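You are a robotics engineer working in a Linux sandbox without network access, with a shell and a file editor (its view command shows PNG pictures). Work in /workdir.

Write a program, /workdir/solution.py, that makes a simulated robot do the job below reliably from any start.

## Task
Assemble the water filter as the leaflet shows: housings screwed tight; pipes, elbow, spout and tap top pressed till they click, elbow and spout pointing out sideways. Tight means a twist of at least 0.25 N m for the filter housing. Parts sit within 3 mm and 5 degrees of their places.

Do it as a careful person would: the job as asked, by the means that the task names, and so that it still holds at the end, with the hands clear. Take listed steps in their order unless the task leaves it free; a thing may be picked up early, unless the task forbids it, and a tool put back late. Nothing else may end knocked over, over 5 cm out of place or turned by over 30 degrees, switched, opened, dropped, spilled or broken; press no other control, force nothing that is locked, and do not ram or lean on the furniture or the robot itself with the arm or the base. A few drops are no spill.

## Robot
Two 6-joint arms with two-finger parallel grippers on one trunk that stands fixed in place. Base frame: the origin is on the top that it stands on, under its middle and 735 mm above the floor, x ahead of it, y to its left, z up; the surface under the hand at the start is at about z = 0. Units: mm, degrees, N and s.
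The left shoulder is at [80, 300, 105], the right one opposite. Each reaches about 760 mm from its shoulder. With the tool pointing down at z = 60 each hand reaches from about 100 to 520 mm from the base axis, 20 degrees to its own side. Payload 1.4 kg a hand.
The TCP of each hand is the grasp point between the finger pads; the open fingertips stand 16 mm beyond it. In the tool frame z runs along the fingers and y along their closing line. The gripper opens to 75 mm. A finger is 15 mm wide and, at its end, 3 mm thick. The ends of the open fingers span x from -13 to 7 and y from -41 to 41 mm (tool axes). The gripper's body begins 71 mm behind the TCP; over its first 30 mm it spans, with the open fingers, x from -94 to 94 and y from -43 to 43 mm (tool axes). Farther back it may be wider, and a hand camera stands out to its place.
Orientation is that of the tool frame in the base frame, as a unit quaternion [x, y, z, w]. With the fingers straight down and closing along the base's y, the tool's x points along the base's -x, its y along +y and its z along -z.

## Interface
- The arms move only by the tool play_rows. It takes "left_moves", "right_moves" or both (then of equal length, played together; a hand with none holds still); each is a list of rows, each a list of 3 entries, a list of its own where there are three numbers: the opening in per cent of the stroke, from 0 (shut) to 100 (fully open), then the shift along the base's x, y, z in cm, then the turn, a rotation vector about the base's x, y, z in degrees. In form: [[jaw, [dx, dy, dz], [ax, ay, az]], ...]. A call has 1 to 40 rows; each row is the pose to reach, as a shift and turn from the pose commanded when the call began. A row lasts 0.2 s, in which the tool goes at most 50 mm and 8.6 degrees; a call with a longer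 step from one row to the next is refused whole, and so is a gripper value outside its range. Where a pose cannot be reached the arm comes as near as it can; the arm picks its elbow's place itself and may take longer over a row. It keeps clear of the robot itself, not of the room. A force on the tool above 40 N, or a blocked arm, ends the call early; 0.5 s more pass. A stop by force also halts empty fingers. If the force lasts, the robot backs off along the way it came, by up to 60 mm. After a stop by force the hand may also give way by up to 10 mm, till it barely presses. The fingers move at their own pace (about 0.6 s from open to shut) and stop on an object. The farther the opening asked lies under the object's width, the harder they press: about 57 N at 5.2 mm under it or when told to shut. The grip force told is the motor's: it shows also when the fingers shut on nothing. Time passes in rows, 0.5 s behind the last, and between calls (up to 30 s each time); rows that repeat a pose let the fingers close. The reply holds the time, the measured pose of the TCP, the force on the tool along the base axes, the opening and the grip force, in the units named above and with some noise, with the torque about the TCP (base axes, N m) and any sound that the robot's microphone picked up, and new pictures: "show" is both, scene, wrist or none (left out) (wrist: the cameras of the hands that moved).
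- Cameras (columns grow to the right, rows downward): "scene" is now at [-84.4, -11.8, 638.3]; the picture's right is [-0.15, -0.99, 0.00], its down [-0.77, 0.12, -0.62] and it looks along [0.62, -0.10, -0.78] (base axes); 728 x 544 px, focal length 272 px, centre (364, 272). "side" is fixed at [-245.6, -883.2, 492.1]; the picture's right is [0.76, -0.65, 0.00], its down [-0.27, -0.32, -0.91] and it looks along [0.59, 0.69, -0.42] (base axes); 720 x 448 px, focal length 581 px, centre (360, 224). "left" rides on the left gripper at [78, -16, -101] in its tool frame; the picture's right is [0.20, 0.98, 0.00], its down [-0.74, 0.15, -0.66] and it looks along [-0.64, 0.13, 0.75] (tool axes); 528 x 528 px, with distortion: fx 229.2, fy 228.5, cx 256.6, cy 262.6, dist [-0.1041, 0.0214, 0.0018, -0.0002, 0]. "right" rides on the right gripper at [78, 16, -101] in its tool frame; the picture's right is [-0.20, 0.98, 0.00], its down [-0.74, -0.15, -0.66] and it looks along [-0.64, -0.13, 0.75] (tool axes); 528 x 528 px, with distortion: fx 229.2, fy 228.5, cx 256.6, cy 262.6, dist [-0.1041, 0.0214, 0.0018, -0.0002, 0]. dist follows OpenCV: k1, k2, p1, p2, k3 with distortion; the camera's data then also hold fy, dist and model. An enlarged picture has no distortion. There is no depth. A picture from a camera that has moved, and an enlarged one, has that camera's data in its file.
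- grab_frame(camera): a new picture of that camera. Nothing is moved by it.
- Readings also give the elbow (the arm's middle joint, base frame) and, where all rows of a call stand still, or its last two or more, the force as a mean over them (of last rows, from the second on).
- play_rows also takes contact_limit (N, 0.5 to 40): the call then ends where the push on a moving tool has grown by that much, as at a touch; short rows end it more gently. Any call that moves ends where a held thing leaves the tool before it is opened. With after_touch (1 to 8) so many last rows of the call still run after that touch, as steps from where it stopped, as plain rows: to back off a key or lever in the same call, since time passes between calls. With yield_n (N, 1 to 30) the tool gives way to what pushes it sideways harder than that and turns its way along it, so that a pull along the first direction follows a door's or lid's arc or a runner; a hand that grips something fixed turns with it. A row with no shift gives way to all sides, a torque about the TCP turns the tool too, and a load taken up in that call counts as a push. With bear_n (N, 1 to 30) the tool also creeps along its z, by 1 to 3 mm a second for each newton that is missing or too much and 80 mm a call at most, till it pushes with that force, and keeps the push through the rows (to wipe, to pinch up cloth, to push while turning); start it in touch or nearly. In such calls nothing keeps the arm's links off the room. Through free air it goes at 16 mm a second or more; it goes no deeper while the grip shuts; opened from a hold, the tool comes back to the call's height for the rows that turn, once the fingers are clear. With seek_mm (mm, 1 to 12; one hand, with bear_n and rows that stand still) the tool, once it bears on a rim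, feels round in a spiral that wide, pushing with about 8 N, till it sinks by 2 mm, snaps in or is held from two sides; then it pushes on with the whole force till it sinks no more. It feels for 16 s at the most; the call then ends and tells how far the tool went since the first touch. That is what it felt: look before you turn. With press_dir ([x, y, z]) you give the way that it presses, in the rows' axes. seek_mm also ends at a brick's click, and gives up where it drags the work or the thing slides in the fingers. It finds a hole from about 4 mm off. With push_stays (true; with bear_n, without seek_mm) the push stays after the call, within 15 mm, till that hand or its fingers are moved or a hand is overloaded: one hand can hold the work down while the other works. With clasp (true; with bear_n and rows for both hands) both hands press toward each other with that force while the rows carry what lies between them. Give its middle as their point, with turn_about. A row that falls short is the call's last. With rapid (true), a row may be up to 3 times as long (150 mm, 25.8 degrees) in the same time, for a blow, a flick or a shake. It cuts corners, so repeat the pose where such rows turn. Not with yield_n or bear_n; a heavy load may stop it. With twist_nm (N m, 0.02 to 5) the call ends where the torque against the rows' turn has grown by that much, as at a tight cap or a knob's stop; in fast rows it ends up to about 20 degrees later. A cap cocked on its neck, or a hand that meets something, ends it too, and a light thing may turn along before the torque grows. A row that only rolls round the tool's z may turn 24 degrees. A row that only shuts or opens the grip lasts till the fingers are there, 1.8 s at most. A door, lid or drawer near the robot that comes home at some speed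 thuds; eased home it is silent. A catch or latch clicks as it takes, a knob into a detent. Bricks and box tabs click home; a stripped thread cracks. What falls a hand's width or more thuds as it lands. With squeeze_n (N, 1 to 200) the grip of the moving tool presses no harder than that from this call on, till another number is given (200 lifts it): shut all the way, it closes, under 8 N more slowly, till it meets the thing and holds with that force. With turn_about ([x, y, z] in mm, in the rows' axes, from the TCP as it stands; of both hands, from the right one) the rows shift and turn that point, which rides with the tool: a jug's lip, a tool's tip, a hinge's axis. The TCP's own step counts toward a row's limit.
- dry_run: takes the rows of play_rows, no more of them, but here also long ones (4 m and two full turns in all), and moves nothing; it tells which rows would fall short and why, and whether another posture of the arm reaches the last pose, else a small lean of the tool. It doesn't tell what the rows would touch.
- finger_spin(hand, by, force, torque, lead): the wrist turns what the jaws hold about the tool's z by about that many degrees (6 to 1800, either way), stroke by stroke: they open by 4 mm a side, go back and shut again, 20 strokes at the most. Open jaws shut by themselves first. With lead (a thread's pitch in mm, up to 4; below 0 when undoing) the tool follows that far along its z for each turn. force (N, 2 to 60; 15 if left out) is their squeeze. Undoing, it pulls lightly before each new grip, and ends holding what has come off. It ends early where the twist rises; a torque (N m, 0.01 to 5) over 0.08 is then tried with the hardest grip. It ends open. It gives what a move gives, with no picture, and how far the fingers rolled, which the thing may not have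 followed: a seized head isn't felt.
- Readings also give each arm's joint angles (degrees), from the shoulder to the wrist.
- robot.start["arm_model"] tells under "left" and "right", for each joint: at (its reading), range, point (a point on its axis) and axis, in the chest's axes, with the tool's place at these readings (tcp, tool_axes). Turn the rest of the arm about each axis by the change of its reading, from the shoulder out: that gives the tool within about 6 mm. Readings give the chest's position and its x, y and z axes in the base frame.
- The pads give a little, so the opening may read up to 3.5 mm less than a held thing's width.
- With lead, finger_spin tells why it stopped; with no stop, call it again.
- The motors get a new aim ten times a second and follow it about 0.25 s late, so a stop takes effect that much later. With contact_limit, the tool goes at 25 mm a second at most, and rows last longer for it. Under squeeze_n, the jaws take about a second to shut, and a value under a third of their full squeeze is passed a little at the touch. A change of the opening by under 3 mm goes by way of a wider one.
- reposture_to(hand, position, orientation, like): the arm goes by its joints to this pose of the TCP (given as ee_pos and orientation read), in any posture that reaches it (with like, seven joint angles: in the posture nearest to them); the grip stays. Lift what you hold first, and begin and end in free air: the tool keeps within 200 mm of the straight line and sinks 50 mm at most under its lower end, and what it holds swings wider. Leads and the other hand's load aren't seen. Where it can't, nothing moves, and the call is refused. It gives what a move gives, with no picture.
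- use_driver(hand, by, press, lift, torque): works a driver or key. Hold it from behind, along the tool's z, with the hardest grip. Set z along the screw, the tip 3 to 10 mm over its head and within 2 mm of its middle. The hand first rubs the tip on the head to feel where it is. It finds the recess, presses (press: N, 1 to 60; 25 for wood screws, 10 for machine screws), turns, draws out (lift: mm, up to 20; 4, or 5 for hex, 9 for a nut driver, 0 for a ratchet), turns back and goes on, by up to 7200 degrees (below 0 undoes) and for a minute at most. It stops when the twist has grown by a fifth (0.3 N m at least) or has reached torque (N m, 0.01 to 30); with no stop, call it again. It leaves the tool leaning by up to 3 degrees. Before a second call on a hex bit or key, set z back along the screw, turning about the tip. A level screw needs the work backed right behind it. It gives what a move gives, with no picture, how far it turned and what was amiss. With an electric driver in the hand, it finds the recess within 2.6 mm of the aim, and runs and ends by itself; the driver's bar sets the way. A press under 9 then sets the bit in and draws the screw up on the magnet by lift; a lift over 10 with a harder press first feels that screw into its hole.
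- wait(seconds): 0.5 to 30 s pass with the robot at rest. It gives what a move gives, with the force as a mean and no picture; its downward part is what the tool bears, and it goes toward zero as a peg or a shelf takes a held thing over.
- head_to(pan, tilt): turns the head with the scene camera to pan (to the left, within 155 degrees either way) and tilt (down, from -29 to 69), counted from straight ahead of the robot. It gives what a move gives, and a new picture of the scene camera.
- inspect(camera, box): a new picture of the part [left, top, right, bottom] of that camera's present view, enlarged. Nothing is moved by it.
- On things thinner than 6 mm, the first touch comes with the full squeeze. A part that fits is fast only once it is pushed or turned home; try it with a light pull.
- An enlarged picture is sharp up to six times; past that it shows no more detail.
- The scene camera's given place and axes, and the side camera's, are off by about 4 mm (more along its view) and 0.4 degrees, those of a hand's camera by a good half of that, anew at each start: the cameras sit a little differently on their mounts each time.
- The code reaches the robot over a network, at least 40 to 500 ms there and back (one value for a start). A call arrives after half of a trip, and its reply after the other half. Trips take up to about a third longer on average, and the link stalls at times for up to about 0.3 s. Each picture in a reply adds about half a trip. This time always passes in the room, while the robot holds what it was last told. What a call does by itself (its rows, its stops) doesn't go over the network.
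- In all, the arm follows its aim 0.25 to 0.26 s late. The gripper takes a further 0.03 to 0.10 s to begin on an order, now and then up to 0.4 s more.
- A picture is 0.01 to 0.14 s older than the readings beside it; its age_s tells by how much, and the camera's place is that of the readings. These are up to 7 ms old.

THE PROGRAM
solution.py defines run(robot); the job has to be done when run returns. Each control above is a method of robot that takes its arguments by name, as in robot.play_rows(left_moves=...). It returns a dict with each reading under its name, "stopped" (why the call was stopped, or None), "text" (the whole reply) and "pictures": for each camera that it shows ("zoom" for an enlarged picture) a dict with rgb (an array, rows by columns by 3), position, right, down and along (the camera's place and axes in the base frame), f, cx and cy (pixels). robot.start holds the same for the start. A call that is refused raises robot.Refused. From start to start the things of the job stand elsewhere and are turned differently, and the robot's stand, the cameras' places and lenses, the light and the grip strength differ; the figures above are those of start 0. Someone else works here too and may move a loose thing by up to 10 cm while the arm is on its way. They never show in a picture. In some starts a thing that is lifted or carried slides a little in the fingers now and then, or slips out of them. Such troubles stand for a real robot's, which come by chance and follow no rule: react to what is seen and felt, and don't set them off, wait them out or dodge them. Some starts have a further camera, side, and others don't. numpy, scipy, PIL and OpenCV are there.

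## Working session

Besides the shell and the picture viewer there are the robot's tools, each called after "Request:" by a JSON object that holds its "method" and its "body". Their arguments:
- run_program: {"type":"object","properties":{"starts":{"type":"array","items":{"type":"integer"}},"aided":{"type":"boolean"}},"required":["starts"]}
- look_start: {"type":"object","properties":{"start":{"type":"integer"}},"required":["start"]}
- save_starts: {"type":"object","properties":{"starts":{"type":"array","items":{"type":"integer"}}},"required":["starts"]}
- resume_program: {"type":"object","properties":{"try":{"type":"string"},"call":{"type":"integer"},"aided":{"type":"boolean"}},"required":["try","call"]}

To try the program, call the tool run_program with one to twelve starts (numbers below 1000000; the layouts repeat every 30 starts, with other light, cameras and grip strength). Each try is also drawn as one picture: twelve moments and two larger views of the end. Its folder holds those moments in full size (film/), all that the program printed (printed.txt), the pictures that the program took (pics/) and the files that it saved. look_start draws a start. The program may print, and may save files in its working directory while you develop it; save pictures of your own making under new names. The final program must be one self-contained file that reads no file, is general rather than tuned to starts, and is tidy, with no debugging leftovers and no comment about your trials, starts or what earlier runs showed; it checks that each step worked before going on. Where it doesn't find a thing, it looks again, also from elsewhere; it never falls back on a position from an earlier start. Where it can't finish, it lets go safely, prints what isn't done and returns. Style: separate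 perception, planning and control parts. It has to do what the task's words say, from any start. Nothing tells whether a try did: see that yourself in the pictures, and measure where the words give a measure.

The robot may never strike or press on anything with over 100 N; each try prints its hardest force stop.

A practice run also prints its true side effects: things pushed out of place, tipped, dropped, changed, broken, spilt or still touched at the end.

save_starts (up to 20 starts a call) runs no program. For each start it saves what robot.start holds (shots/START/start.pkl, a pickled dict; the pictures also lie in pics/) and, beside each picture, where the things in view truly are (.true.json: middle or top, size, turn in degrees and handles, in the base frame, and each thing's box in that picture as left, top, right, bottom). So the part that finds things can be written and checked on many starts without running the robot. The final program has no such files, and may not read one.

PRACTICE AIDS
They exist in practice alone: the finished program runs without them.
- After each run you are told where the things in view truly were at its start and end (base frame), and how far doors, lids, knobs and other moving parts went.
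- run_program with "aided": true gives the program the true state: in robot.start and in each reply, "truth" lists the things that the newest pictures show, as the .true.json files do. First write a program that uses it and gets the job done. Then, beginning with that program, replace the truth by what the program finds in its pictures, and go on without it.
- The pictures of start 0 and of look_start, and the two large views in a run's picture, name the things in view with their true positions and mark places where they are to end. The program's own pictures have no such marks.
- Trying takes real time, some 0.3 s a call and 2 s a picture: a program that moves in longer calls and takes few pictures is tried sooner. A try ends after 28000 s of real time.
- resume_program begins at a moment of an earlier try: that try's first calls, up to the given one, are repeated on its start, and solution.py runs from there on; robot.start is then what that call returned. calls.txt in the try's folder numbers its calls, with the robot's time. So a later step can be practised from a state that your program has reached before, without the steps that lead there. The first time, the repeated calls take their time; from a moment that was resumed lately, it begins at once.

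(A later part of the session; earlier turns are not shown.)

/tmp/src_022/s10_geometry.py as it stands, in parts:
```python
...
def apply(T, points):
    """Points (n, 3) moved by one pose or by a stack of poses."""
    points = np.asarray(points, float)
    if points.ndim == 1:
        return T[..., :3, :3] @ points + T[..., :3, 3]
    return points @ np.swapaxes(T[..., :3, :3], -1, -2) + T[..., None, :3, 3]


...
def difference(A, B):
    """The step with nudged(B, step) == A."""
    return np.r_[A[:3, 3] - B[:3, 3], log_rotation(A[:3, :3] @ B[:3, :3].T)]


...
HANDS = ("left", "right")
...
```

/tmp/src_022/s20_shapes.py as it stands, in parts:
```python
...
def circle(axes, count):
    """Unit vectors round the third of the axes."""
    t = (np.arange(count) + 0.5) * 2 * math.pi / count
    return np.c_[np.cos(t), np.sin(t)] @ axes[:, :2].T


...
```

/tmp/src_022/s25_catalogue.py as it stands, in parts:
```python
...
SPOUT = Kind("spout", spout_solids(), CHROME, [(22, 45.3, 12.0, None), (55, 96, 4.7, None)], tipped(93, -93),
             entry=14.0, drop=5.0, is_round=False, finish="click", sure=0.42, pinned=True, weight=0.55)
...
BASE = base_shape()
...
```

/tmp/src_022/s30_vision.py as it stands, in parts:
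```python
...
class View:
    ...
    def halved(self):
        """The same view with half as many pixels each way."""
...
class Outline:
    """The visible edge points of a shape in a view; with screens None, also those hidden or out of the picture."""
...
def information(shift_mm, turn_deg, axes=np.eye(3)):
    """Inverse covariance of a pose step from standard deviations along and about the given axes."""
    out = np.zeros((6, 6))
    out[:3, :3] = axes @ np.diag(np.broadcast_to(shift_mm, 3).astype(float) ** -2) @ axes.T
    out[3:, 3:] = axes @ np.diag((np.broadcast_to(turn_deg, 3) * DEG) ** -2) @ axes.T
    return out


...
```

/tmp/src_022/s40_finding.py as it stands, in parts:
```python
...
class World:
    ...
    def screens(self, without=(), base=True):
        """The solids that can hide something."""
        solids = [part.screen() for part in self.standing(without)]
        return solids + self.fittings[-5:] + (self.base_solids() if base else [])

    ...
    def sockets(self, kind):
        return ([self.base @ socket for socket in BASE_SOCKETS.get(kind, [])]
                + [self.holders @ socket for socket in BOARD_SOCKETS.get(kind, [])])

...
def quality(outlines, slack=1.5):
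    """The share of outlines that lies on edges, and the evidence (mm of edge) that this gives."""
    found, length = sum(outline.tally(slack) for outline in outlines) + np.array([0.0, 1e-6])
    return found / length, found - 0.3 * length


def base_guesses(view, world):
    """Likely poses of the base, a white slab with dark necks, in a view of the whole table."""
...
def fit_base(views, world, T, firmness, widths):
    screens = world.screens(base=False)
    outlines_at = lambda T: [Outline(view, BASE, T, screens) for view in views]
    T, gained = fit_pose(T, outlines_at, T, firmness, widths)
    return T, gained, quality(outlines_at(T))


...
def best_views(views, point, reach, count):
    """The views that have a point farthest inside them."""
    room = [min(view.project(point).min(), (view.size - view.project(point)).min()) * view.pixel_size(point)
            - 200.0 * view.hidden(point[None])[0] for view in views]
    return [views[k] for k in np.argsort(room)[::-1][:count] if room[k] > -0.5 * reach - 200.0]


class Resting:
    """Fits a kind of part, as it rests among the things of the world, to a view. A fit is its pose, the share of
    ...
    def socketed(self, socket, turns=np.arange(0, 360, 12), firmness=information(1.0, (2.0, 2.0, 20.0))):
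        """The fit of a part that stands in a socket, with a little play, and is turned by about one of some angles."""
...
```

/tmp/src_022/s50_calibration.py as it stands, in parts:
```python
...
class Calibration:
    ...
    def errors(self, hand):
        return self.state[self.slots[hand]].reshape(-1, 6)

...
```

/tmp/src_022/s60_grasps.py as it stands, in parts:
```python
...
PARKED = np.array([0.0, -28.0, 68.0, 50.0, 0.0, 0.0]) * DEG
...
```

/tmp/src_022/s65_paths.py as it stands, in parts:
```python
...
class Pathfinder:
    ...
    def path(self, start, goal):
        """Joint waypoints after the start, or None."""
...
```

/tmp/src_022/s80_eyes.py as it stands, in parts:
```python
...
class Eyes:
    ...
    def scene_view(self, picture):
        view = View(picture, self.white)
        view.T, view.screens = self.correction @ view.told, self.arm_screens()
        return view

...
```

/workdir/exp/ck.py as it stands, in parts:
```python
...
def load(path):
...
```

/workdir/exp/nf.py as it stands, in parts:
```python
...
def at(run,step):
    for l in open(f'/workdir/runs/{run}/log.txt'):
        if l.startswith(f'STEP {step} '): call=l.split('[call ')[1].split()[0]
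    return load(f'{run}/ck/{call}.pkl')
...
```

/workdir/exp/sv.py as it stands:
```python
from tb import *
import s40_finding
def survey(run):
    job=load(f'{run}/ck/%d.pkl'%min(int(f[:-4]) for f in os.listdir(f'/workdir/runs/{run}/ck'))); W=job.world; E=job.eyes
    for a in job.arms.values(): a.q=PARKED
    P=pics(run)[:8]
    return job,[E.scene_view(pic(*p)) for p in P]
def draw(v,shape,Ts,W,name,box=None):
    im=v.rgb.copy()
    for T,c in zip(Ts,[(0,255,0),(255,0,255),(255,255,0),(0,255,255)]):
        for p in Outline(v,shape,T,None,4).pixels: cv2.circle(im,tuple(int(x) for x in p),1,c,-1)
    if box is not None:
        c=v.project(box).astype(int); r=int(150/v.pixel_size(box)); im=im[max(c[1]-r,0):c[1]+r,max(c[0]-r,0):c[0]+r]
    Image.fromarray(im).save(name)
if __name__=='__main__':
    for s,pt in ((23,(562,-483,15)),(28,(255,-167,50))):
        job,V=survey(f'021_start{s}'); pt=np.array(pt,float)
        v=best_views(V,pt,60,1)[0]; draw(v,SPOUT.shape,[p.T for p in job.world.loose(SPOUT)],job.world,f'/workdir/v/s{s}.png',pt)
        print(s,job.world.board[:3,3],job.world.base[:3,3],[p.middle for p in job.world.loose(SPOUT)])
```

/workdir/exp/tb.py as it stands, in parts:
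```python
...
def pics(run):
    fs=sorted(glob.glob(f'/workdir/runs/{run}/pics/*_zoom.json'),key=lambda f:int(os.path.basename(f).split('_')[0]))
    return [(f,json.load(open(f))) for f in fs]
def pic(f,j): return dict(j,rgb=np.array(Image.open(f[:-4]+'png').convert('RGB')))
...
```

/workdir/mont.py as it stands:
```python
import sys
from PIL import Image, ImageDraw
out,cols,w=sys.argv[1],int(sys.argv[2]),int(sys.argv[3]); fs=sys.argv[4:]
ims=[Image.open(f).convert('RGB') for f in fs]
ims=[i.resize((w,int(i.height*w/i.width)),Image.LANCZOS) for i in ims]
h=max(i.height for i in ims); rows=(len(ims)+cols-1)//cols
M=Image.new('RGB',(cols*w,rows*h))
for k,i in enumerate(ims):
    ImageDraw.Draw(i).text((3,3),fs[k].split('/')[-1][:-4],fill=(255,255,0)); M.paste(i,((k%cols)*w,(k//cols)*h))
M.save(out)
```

View /workdir/v/m.png

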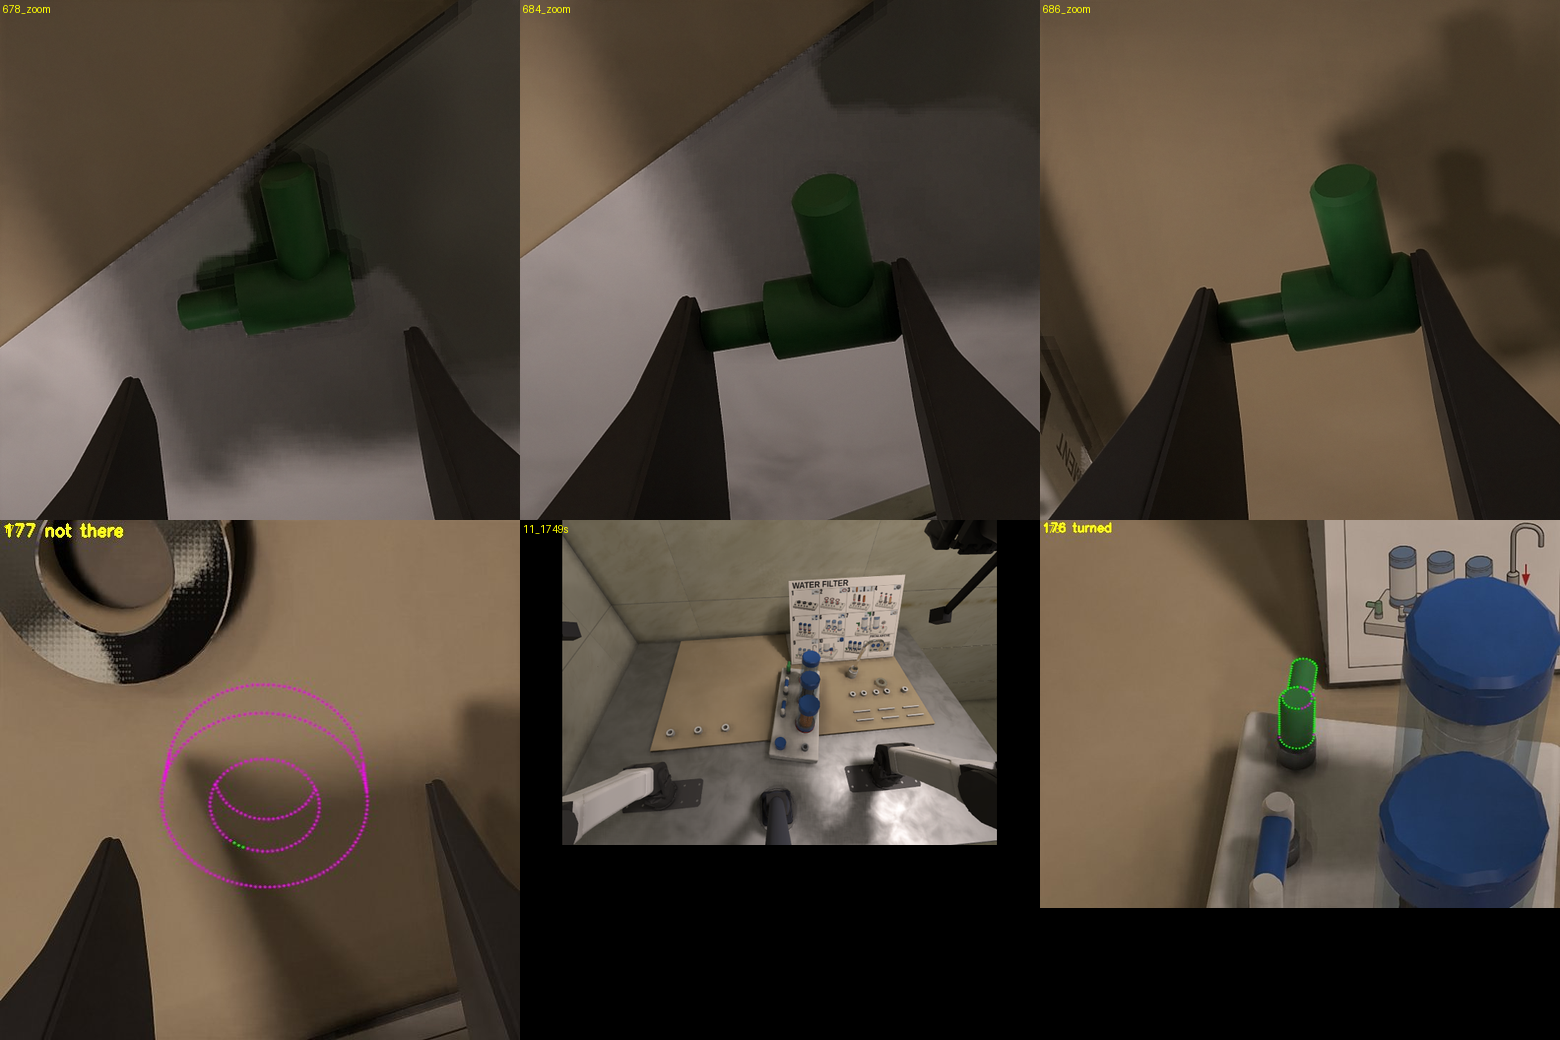

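```bash
cd /workdir/exp; cat nf.py | head -20; cat > sb.py <<'E'
from tb import *
def tiles_from(run,first):
    P=[(f,j) for f,j in pics(run) if int(os.path.basename(f).split('_')[0])>=first][:8]
    return P
run=sys.argv[1]; job=at(run,int(sys.argv[2])); W=job.world; E=job.eyes
for a in job.arms.values(): a.q=PARKED
sc=sorted(glob.glob(f'/workdir/runs/{run}/pics/*_scene.json'),key=lambda f:int(os.path.basename(f).split('_')[0]))
print([os.path.basename(f)[:-11] for f in sc][:30])
f=sc[int(sys.argv[3])]; n=int(os.path.basename(f).split('_')[0])
head=E.scene_view(pic(f,json.load(open(f)))); tiles=[E.scene_view(pic(*p)) for p in tiles_from(run,n)]
for s in (1.5,3,5): print(s,quality([Outline(v,BASE,W.base,W.screens(base=False)) for v in tiles],s))
firm=information((15.0, 15.0, 2.0), (1.2, 1.2, 5.0))
T,_,q=fit_base(tiles,W,W.base,firm,(8,5,3,1.5,1.)); print('local',q,difference(T,W.base)*[1,1,1,57,57,57])
halves=[v.halved() for v in tiles]
for G in base_guesses(head,W):
    T2,_,q=fit_base(halves,W,G,firm,(8,5,3,1.5)); print('guess',difference(G,W.base)*[1,1,1,57,57,57],q,difference(T2,W.base)*[1,1,1,57,57,57])
v=best_views(tiles,W.base[:3,3],100,2)
ims=[]
for k,w in enumerate(v):
    im=w.rgb.copy()
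    for TT,c in ((W.base,(255,0,255)),(T,(0,255,0))):
        for p in Outline(w,BASE,TT,W.screens(base=False),4).pixels: cv2.circle(im,tuple(int(x) for x in p),1,c,-1)
    Image.fromarray(im).save(f'/workdir/v/a{k}.png')
E
python3 sb.py 022_start36 15 4; cd ..; python3 mont.py v/m.png 2 800 v/a0.png v/a1.png
```

```text
from ck import *
def at(run,step):
    for l in open(f'/workdir/runs/{run}/log.txt'):
        if l.startswith(f'STEP {step} '): call=l.split('[call ')[1].split()[0]
    return load(f'{run}/ck/{call}.pkl')
def detail(P,q):
    tools=P.arm.tool(q); pts=apply(tools,P.points)
    solved,margin=P.arm.solve(tools)
    return f"all {P.around.all.gaps(pts,P.radii).min():.1f} arm {P.around.arm_gaps(q[None])[0]:.1f} body {P.around.body.gaps(pts[:len(HAND)],HAND[:,3]+SELF_MARGINS).min():.1f} margin {margin/DEG:.1f} dq {np.abs(solved-q).max():.3f} q {q/DEG}"
if __name__=='__main__':
    job=at('021_start20',12); W=job.world; kind,place=STEPS[12]
    part,goal,leg=job.choose(kind,W.base@place)
    arm=job.arms[leg.hand]
    so=leg.source@leg.T@shift(z=-leg.back)
    q=arm.joints_for(so)
    print(leg.hand,leg.cost,[ (h,a.q/DEG) for h,a in job.arms.items()])
    job.arms[other(leg.hand)].q=PARKED
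    P=job.hands.pathfinder(arm,float(opening_for(leg.width)))
    print('start',detail(P,arm.q)); print('goal',detail(P,q)); print(P.path(arm.q,q), arm.width)
    for r in [(0, 0), (-6, 0), (-14, 0), (-24, 0), (-16, 10), (-34, 14)]:
['000', '007', '008', '278', '728', '737', '748', '757', '768', '777', '788', '797', '808', '817', '828', '837', '848', '857', '868', '877', '888', '897', '908', '917', '928', '937', '948', '957', '968', '977']
1.5 (np.float64(0.08370422847530329), np.float64(-423.2343446678914))
3 (np.float64(0.12539690401539316), np.float64(-341.65266563055445))
5 (np.float64(0.16475311228462655), np.float64(-264.64284293256355))
local (np.float64(0.0993287392696794), np.float64(-361.8296613878707)) [ 0.9  3.4 -0.6 -1.   0.4  0.4]
guess [ 4.4 28.8  2.1 -0.5  0.9 -2. ] (np.float64(0.2674602956606545), np.float64(-118.3413545021017)) [ 7.4 32.8  2.6 -2.  -1.2  0.8]
guess [-187.6 -431.2    2.1    0.2    1.1  -81.6] (np.float64(0.0668522923768717), np.float64(-133.26734692544204)) [-180.3 -444.5    2.4    0.3    0.9  -85.2]
guess [-99.6  16.8   2.1  -1.    0.3  77.6] (np.float64(0.1226380918303263), np.float64(-543.2073155955363)) [-98.5  11.2   2.3  -1.4   1.3  76.9]
guess [-67.6 -71.2   2.1  -1.3  -0.8 177.1] (np.float64(0.062328521311149424), np.float64(-553.4610354656402)) [ -63.7  -65.1    1.2    0.4    1.2 -176.8]
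guess [  4.4  28.8   2.1  -1.3  -0.8 177.1] (np.float64(0.2396542845363926), np.float64(-175.66450220836657)) [   1.3   34.3    2.3    4.1   -2.2 -178.6]
```

View /workdir/v/m.png

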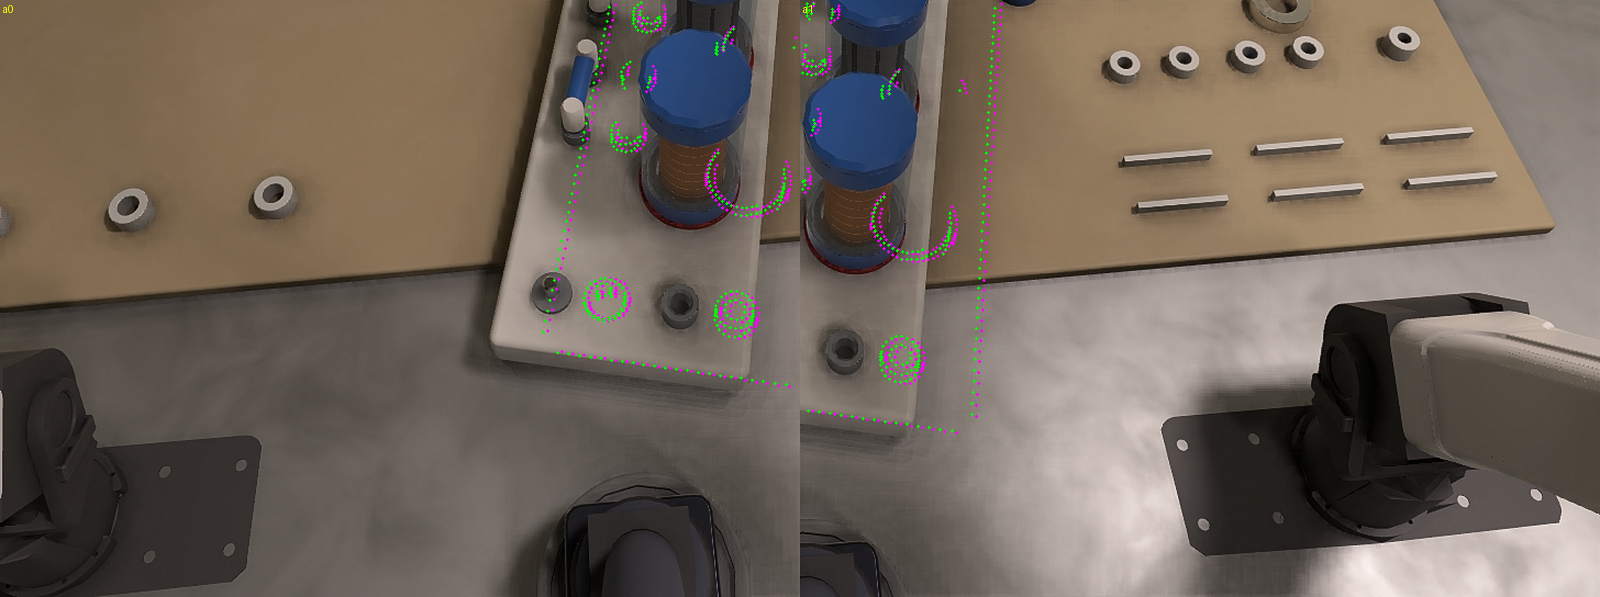

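```bash
cd /workdir/exp; awk '/STEP 17/,/END/' ../runs/022_start36/log.txt | cut -c1-260 | head -40; cat > t.py <<'E'
from nf import *
for s in (0,3,9,10,11,12,14,15,16,17):
    job=at('022_start36',s); W=job.world; print(s,W.base[:3,3],math.degrees(math.atan2(W.base[1,0],W.base[0,0])).__round__(1),W.board[:3,3],[job.hands.calibration.errors(h)[5] for h in HANDS])
E
python3 t.py; sed -n 1,60p ../runs/022_start36/log.txt | cut -c1-200; cat ../runs/022_start36/printed.txt
```

```text
STEP 17 tap top [call 1221 t 1672 cpu 199 mem 319]
  leg right 1.12 final tilt 0 > 1 w 32.00 at [377.7 -211.4 22.4] [call 1221 t 1672 cpu 199 mem 319]
   look prior 0.02 -52.38 ()
   not there False #179
   look prior 0.02 -49.59 ((0.39 15.93))
   sight 0.20 chi 1 [2.48 2.43 -1.50] [0.69 0.20 -0.03] #180
   look prior 0.02 -39.32 ()
   not there False #181
   examined tap top (0.00 0.71 0.00) moved [8.16 28.9 0.11] 175.99
 TROUBLE the tap top is not where it was [call 1227 t 1688 cpu 200 mem 319]
   tiles #182
survey (tap[402,-238,23]0.63 trim[370,-415,18]0.60) missing (spout)
  leg right 1.12 final tilt 0 > 1 w 32.00 at [401.8 -238.1 22.5] [call 1240 t 1697 cpu 213 mem 325]
   look prior 0.65 73.03 ((0.64 72.30))
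   sight 0.56 chi 0 [0.41 -0.10 -0.58] [-0.11 -0.66 0.00] #190
   examined tap top (1.17) moved [0.18 2.33 -2.36] 0.77
   glide [0.61 1.35 -0.56] dq [0.12 0.13 -0.09 0.12 -0.05 0.45]
   glide [-1.77 -0.07 0.66] dq [0.05 -0.15 0.13 -0.29 0.01 -0.19]
   gripped 30.10 of 32.00
   slipped? (0.27 0.34 0.22 0.28 0.21 0.15 0.21 0.10)
   held 0.34 [-2.07 -0.41 0.41] [0.72 -0.47 0.32] #191
  onward 0.00 final [152.1 -24.5 46.0] [0.02 0.00 1.00]
   held 0.69 [-0.24 -0.29 0.49] [-0.03 0.33 -0.62] #192
   sight 0.65 chi 2 [-0.02 3.10 0.32] [-0.01 0.41 -0.23] #193
  at [0.77 4.14 25.4]
   glide [-0.25 -0.44 -0.48] dq [0.02 0.13 -0.03 -0.12 -0.01 -0.10]
   held 0.71 [0.01 0.19 0.00] [0.01 -0.18 -0.25] #194
   sight 0.75 chi 1 [-0.05 0.26 0.04] [0.06 0.07 -0.03] #195
  at [0.13 0.56 18.2]
   head cost 2.00
   glide [-0.12 -0.30 1.41] dq [-0.07 -0.03 -0.26 -0.40 0.15 -0.01]
  entered [0.11 0.36 11.8] of 13.90
  push 3.50 [-2.04 -0.26 10.1] read [-1.10 -1.70 3.50] 30.10
  down [-1.73 -0.19 1.86]
   TEXT 1255 (heard: snap)
  push 5.00 [-3.55 -0.29 -1.87] read [2.00 4.80 9.40] 30.10
  push 3.00 [-2.86 -0.22 -1.87] read [-0.40 0.70 2.90] 30.10
no truth None
END [call 1263 t 1748 cpu 215 mem 325]
0 [261.8 -58.2  46.6] 166.1 [295.7 -51.8  12. ] [array([-11.6,  -2.2,   0. ,  -0.3,  -0.2,  -0.1]), array([ 2.7, -2.9, -1.1,  0.1, -1.2,  0. ])]
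3 [261.2 -59.9  46.9] 166.1 [295.7 -51.8  12. ] [array([-11.6,  -2.4,   0.1,  -0.3,  -0.2,  -0.1]), array([ 3.6, -1.8, -1.7,  0.1, -1.2,  0. ])]
9 [261.1 -61.2  45.7] 165.7 [295.7 -51.8  12. ] [array([-10.6,  -2.1,  -0. ,  -0.4,  -0.3,  -0.1]), array([ 3.4, -1.9, -1.3,  0.1, -1. ,  0. ])]
10 [260.4 -62.4  45.9] 165.8 [295.7 -51.8  12. ] [array([-10.5,  -2.2,  -0. ,  -0.4,  -0.3,  -0.1]), array([ 3.4, -1.9, -1.2,  0.1, -1. ,  0. ])]
11 [258.5 -62.5  46.1] 165.4 [295.7 -51.8  12. ] [array([-10.4,  -2.3,   0. ,  -0.4,  -0.3,  -0.1]), array([ 3.4, -1.8, -1.2,  0.1, -1. ,  0. ])]
12 [257.2 -64.4  46.2] 166.7 [295.7 -51.8  12. ] [array([-10.5,  -2.2,   0.3,  -0.4,  -0.3,  -0.1]), array([ 3.4, -1.7, -1.1,  0.1, -1.1,  0. ])]
14 [255.4 -64.3  46.5] 166.9 [295.7 -51.8  12. ] [array([-10.6,  -1.7,   0.7,  -0.4,  -0.3,  -0.1]), array([ 3.7, -1. , -1. ,  0.1, -1. ,  0. ])]
15 [255.3 -64.6  46.6] 167.0 [295.7 -51.8  12. ] [array([-10.7,  -1.7,   0.6,  -0.4,  -0.3,  -0.1]), array([ 3.7, -1. , -1.2,  0.1, -1. ,  0. ])]
16 [255.3 -64.6  46.6] 167.0 [295.7 -51.8  12. ] [array([-10.7,  -1.7,   0.6,  -0.4,  -0.3,  -0.1]), array([ 3.7, -1. , -1.2,  0.1, -1. ,  0. ])]
17 [255.3 -64.6  46.6] 167.0 [295.7 -51.8  12. ] [array([-10.7,  -1.7,   0.6,  -0.4,  -0.3,  -0.1]), array([ 3.7, -1. , -1.2,  0.1, -1. ,  0. ])]
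   tiles #1
survey (hous[374,457,29]0.62 hous[205,477,28]0.58 hous[351,186,74]0.47 oran[349,86,61]0.87 seal[217,-277,22]0.86 seal[217,-362,22]0.86 seal[217,-447,22]0.84 elbo[412,-526,6]0.78 link[302,-287,30]0.60 
   sight 0.74 chi 8 [-4.47 10.4 -8.16] [0.96 2.41 -2.48] #9
   sight 0.78 chi 10 [7.42 2.14 -15.7] [3.17 -1.49 0.44] #10
   sight 0.77 chi 4 [0.94 -2.57 6.69] [-0.61 -0.66 -0.09] #11
   sight 0.76 chi 1 [0.46 -0.23 -1.01] [-0.14 0.05 0.17] #12
   sight 0.75 chi 8 [-0.46 0.00 -1.83] [-0.54 -0.06 -0.33] #13
   sight 0.76 chi 2 [1.78 -1.17 1.36] [-0.26 -0.01 0.23] #14
   sight 0.81 chi 2 [0.69 12.0 3.46] [1.14 0.58 0.95] #15
   sight 0.81 chi 3 [-4.86 -2.73 -3.98] [-0.40 -0.36 -0.51] #16
   sight 0.76 chi 0 [-0.18 1.36 -0.02] [0.03 0.09 -0.02] #17
   sight 0.76 chi 1 [0.35 -0.75 -1.03] [-0.29 0.09 -0.06] #18
   sight 0.77 chi 5 [2.04 -2.78 0.43] [-0.13 -0.00 -0.24] #19
   TEXT 43 (the right forearm leant on something, up to 29 N)
   sight 0.83 chi 19 [-0.73 -3.22 -1.49] [-0.39 0.62 -0.53] #20
   TEXT 45 (the right forearm leant on something, up to 29 N)
  search [522.0 25.2 24.0] missing (spout top guide) #21 [call 48 t 157 cpu 36 mem 319]
   look prior 0.13 -33.94 ()
   not there False #22
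   look prior 0.13 -63.88 ()
   not there False #23
   examined spout (0.00 0.00) moved [0.00 0.00 0.00] 0.00
  search [568.6 267.6 24.0] missing (spout top guide) #24 [call 55 t 183 cpu 44 mem 319]
   look prior 0.00 -110.20 ()
   not there False #25
   look prior 0.14 -23.69 ()
   not there False #26
   examined spout (0.00 0.00) moved [0.00 0.00 0.00] 0.00
  search [146.0 -571.8 12.4] missing (spout top guide) #27 [call 63 t 202 cpu 48 mem 319]
   look prior 0.02 -54.29 ()
   not there False #28
   look prior 0.01 -40.55 ()
   not there False #29
   examined top guide (0.00 0.00) moved [0.00 0.00 0.00] 0.00
  search [147.3 71.2 27.1] missing (spout top guide) #30 [call 71 t 225 cpu 57 mem 319]
   look prior 0.03 -93.57 ()
   not there False #31
   look prior 0.14 -28.41 ()
   not there False #32
   examined spout (0.00 0.00) moved [0.00 0.00 0.00] 0.00
  search [214.0 288.6 21.8] missing (spout top guide) #33 [call 77 t 247 cpu 61 mem 319]
   look prior 0.70 81.13 ((0.71 82.50) (0.70 80.34))
   sight 0.70 chi 0 [-0.06 -0.05 0.28] [-0.11 0.80 -0.41] #34
   examined top guide (1.27) moved [-1.30 0.60 1.26] 0.86
   TEXT 82 (stopped in row 31 (right hand): the force on the tool passed its limit at 48 N (the readings are from after the stop); the commanded pose is now the measured one)
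 TROUBLE the right arm was stopped: stopped in row 31 (right hand): the force on the tool passed its limit at 48 N (the readings are from after the stop); the commanded pose is now the measured one [c
STEP 0 seal ring [call 83 t 266 cpu 62 mem 319]
  leg right 2.62 final tilt 0 > 1 w 59.00 at [217.1 -276.9 21.9] [call 83 t 266 cpu 63 mem 319]
   look prior 0.87 229.74 ((0.86 225.71) (0.86 225.62))
   sight 0.79 chi 0 [0.07 0.01 -0.36] [-0.12 0.05 0.01] #35
   examined seal ring (1.33) moved [-0.02 -3.54 -0.15] 0.09
   glide [-1.43 -0.40 -1.72] dq [0.08 0.02 0.42 0.24 0.01 0.02]
   glide [-0.71 -0.49 -0.27] dq [0.16 0.18 -0.01 -0.15 0.03 0.09]
   gripped 57.80 of 59.00
   held 0.71 [-0.68 0.19 -0.14] [-0.01 -0.11 -0.11] #36
  onward 0.12 final [362.1 -110.8 48.1] [0.01 0.01 1.00]
   held 0.74 [-0.72 0.04 0.03] [0.82 -0.06 -0.06] #37
   sight 0.73 chi 19 [-0.41 -4.07 0.64] [0.01 -0.07 0.18] #38
  at [2.04 -5.38 30.4]
   glide [-0.64 2.68 0.16] dq [-0.26 0.10 -0.15 0.02 0.17 0.12]
failed [15, 16] last 17
```

```bash
cd /workdir; ls runs/022_start36/pics/*_scene.png | sed 's/.*\///' | sort -n | tail -3; python3 - <<'E'
from PIL import Image
import glob,os,json
fs=sorted(glob.glob('runs/022_start36/pics/*_scene.png'),key=lambda f:int(os.path.basename(f).split('_')[0]))
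sel=[fs[2],fs[3],fs[4],fs[10],fs[-2],fs[-1]]
W=Image.new('RGB',(1560,2*400))
for k,f in enumerate(sel):
    j=json.load(open(f[:-3]+'json')); print(f,j['position'],j['along'])
    W.paste(Image.open(f).crop((110,150,630,450)).resize((520,300)),((k%3)*520,(k//3)*300))
W.crop((0,0,1560,600)).save('v/m.png')
E
```

```text
1257_scene.png
1268_scene.png
1287_scene.png
runs/022_start36/pics/008_scene.png [-84.3, -6.1, 637.5] [0.6146, -0.0494, -0.7873]
runs/022_start36/pics/278_scene.png [-84.3, -6.1, 637.5] [0.6146, -0.0495, -0.7873]
runs/022_start36/pics/728_scene.png [-84.3, -6.1, 637.5] [0.6146, -0.0495, -0.7873]
runs/022_start36/pics/788_scene.png [-84.3, -6.1, 637.5] [0.6146, -0.0495, -0.7873]
runs/022_start36/pics/1268_scene.png [-84.3, -6.1, 637.5] [0.6146, -0.0495, -0.7873]
runs/022_start36/pics/1287_scene.png [-84.3, -6.1, 637.5] [0.6146, -0.0495, -0.7873]
```

View /workdir/v/m.png

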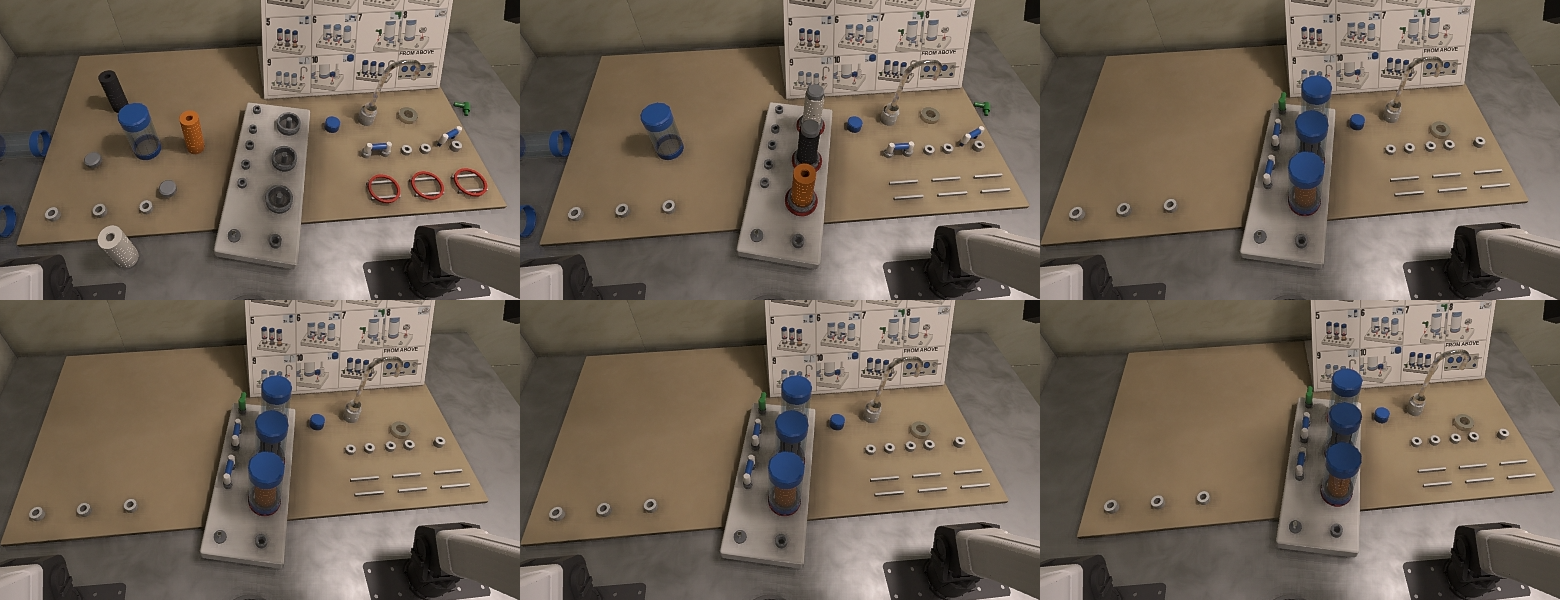

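```bash
cd /workdir; python3 - <<'E'
from PIL import Image
import numpy as np
d='runs/022_start36/pics/'
a,b,c=[np.array(Image.open(d+f'{n}_scene.png').convert('L')) for n in ('278','728','1287')]
W=np.concatenate([np.stack([a,b,b],-1),np.stack([b,c,c],-1)],1)
Image.fromarray(W).save('v/m.png')
E
```

```text
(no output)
```

View /workdir/v/m.png

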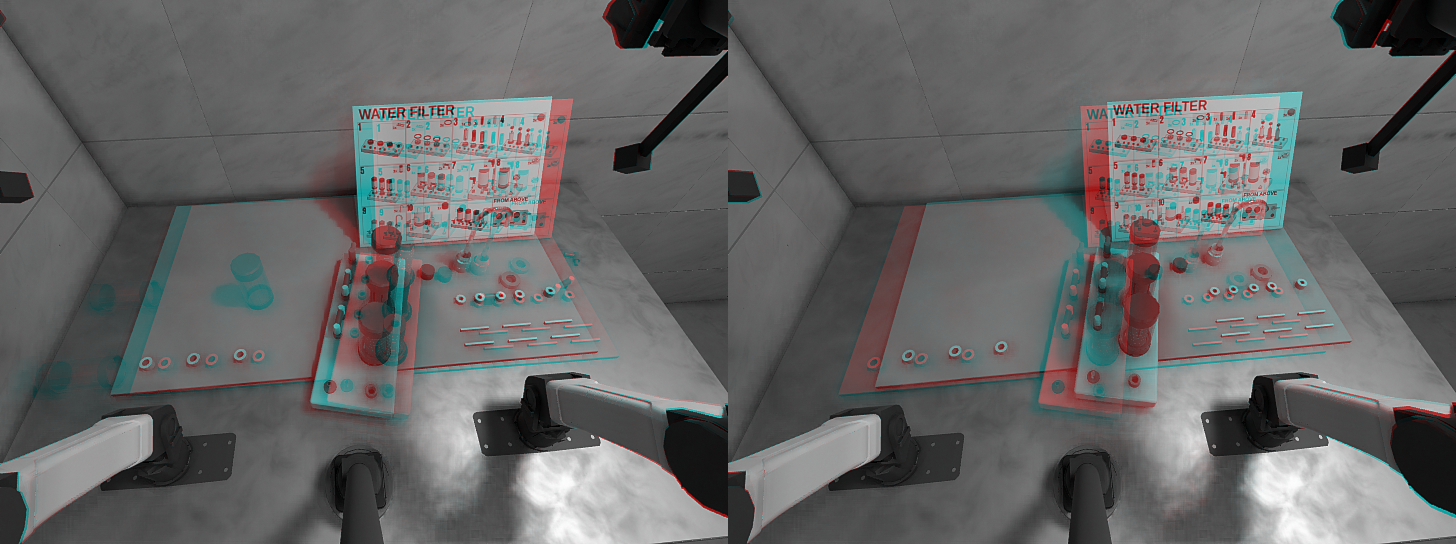

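```bash
cd /workdir/exp; cat > t.py <<'E'
from sv import *
run='022_start36'
job,V=survey(run); W=job.world
sock=W.sockets(SPOUT)[-1]; print(sock[:3,3])
v=best_views(V,apply(sock,SPOUT.shape.middle),0.0,1)[0]
R=Resting(v,SPOUT,W,[])
T,share,ev=R.socketed(sock); print(share,ev,difference(T,sock)*[1,1,1,57,57,57],SPOUT.sure,Outline(v,SPOUT.shape,T,R.screens).share)
draw(v,SPOUT.shape,[T],W,'/workdir/v/a0.png',apply(sock,SPOUT.shape.middle))
E
python3 t.py; cd ..; grep -c . runs/022_start39/log.txt; awk '/STEP 14/,/STEP 15/' runs/022_start39/log.txt | cut -c1-150 | sed -n '38,100p'; grep -h "^survey" runs/022_start*/log.txt | grep -o "missing.*" | sort | uniq -c
```

```text
[123.6 -54.8  43.2]
0.13644900906933624 -45.992004598296035 [ -1.3   0.1  -0.4   4.8  -0.4 -98.2] 0.42 0.8562924999555276
1086
   socketed #184
   examined elbow (1.08) moved [3.76 0.26 -3.14] 13.29
   glide [1.10 -1.34 -0.14] dq [0.11 0.05 0.07 0.42 -0.11 0.36]
   glide [-0.99 -0.83 1.39] dq [0.19 -0.14 -0.25 -0.56 0.16 0.01]
   glide [0.37 0.22 -0.40] dq [-0.05 0.12 -0.03 0.05 -0.10 -0.22]
   gripped 13.10 of 14.80
   held 0.54 [-0.71 0.34 0.66] [0.31 0.92 -0.08] #185
  onward 1.28 final [89.1 15.1 39.5] [-0.02 -0.01 1.00]
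   held 0.52 [-0.57 0.46 0.47] [-0.21 -0.24 0.32] #186
   sight 0.54 chi 2 [-0.58 -0.48 1.02] [-0.10 -0.31 0.06] #187
  at [0.74 0.11 22.6]
   glide [0.87 0.03 -1.00] dq [0.05 0.14 0.05 0.08 -0.13 0.19]
   held 0.51 [-0.00 -0.30 -0.13] [0.41 0.48 -0.40] #188
   sight 0.50 chi 0 [0.18 0.07 0.25] [0.03 -0.04 -0.01] #189
  at [1.39 0.63 15.1]
   head cost 1.30
   hand costs [0.00 0.00 0.00 0.00]
   aligned 0.60 113.79 [-3.14 1.33 1.41] [-0.20 0.01 -0.25]
   TWICE elbow 0.46 0.24 along -2.47 [1.84 -1.38 0.95] [-0.23 0.11 3.25] #190
   glide [-0.71 0.97 1.03] dq [-0.15 0.23 -0.49 -0.34 -0.02 -0.06]
  entered [-1.05 0.42 8.74] of 11.20
  push 3.50 [0.21 1.01 6.99] read [-4.20 4.00 -0.70] 13.00
  down [-0.74 1.61 1.91]
   TEXT 667 (heard: snap)
  push 5.00 [-0.98 1.39 -3.92] read [-1.60 3.40 6.70] 13.10
  push 3.00 [-2.04 1.10 -3.65] read [-1.00 -2.40 1.10] 13.00
   head cost 0.00
   aligned 0.66 102.77 [0.33 2.34 0.85] [-0.60 0.71 -0.57]
  TURNED elbow 0.55 0.96 -0.48 -11.68 #191
   hand costs [0.00 0.00 0.00 0.00]
   aligned 0.60 68.40 [0.10 0.87 0.11] [0.12 0.14 -0.23]
  TURNED elbow 0.43 0.91 0.15 -11.87 #192
   hand costs [0.00 0.07 0.09 0.18]
   aligned 0.68 151.92 [-0.48 1.01 0.37] [-0.43 0.14 -0.10]
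  TURNED elbow 0.58 0.98 0.20 -11.73 #193
 TROUBLE the elbow does not sit in its place [call 681 t 1466 cpu 99 mem 325]
   tiles #194
survey (elbo[80,20,58]0.66 tap[454,-443,23]0.65 spou[451,-80,21]0.47 trim[232,-461,13]0.69) missing ()
  leg right 3.30 final tilt 37 > 37 w 14.80 at [80.4 20.3 58.1] [call 692 t 1468 cpu 99 mem 325]
   sight 0.53 chi 1 [-0.81 -0.67 0.25] [0.01 -0.12 0.02] #202
   look prior 0.67 41.59 ((0.67 41.42))
   socketed #203
   examined elbow (1.22) moved [-0.43 0.31 0.70] 1.89
   glide [-0.99 -0.30 -0.44] dq [0.22 0.02 0.01 -0.08 0.23 0.11]
   glide [-0.17 0.75 -0.57] dq [-0.01 0.01 0.25 0.47 -0.17 -0.10]
   TEXT 697 (heard: pop)
   gripped 13.20 of 14.80
   held 0.55 [-2.46 0.02 2.34] [-0.01 -1.35 0.39] #204
  onward 1.04 final [87.5 13.4 39.1] [-0.03 -0.01 1.00]
   held 0.58 [-0.22 0.30 0.90] [0.00 -0.08 0.08] #205
   sight 0.23 chi 33 [-2.47 -5.36 -3.72] [-0.94 0.60 -0.10] #206
   sight 0.11 chi 6 [-2.67 -12.8 -0.18] [0.05 0.71 4.54] #207
 TROUBLE the place for the elbow is not to be seen [call 701 t 1488 cpu 101 mem 325]
   tiles #208
survey (tap[454,-443,23]0.65 spou[451,-80,21]0.47 trim[232,-461,13]0.69) missing ()
   held 0.64 [0.73 -0.04 -0.07] [0.20 0.24 -0.20] #216
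  onward 6.02 final [87.5 13.4 39.1] [-0.03 -0.01 1.00]
   held 0.57 [-0.97 0.21 -0.13] [-0.25 0.13 0.27] #217
   sight 0.21 chi 13 [-2.58 -2.07 -2.39] [-0.51 0.32 0.50] #218
   sight 0.07 chi 11 [1.54 -28.9 -2.16] [-0.69 -0.23 -1.13] #219
 TROUBLE the place for the elbow is not to be seen [call 717 t 1507 cpu 102 mem 325]
   tiles #220
survey (tap[454,-443,23]0.65 spou[451,-80,21]0.47 trim[232,-461,13]0.69) missing ()
     49 missing ()
      1 missing (spout top guide)
      2 missing (spout)
      2 missing (trim ring)
```

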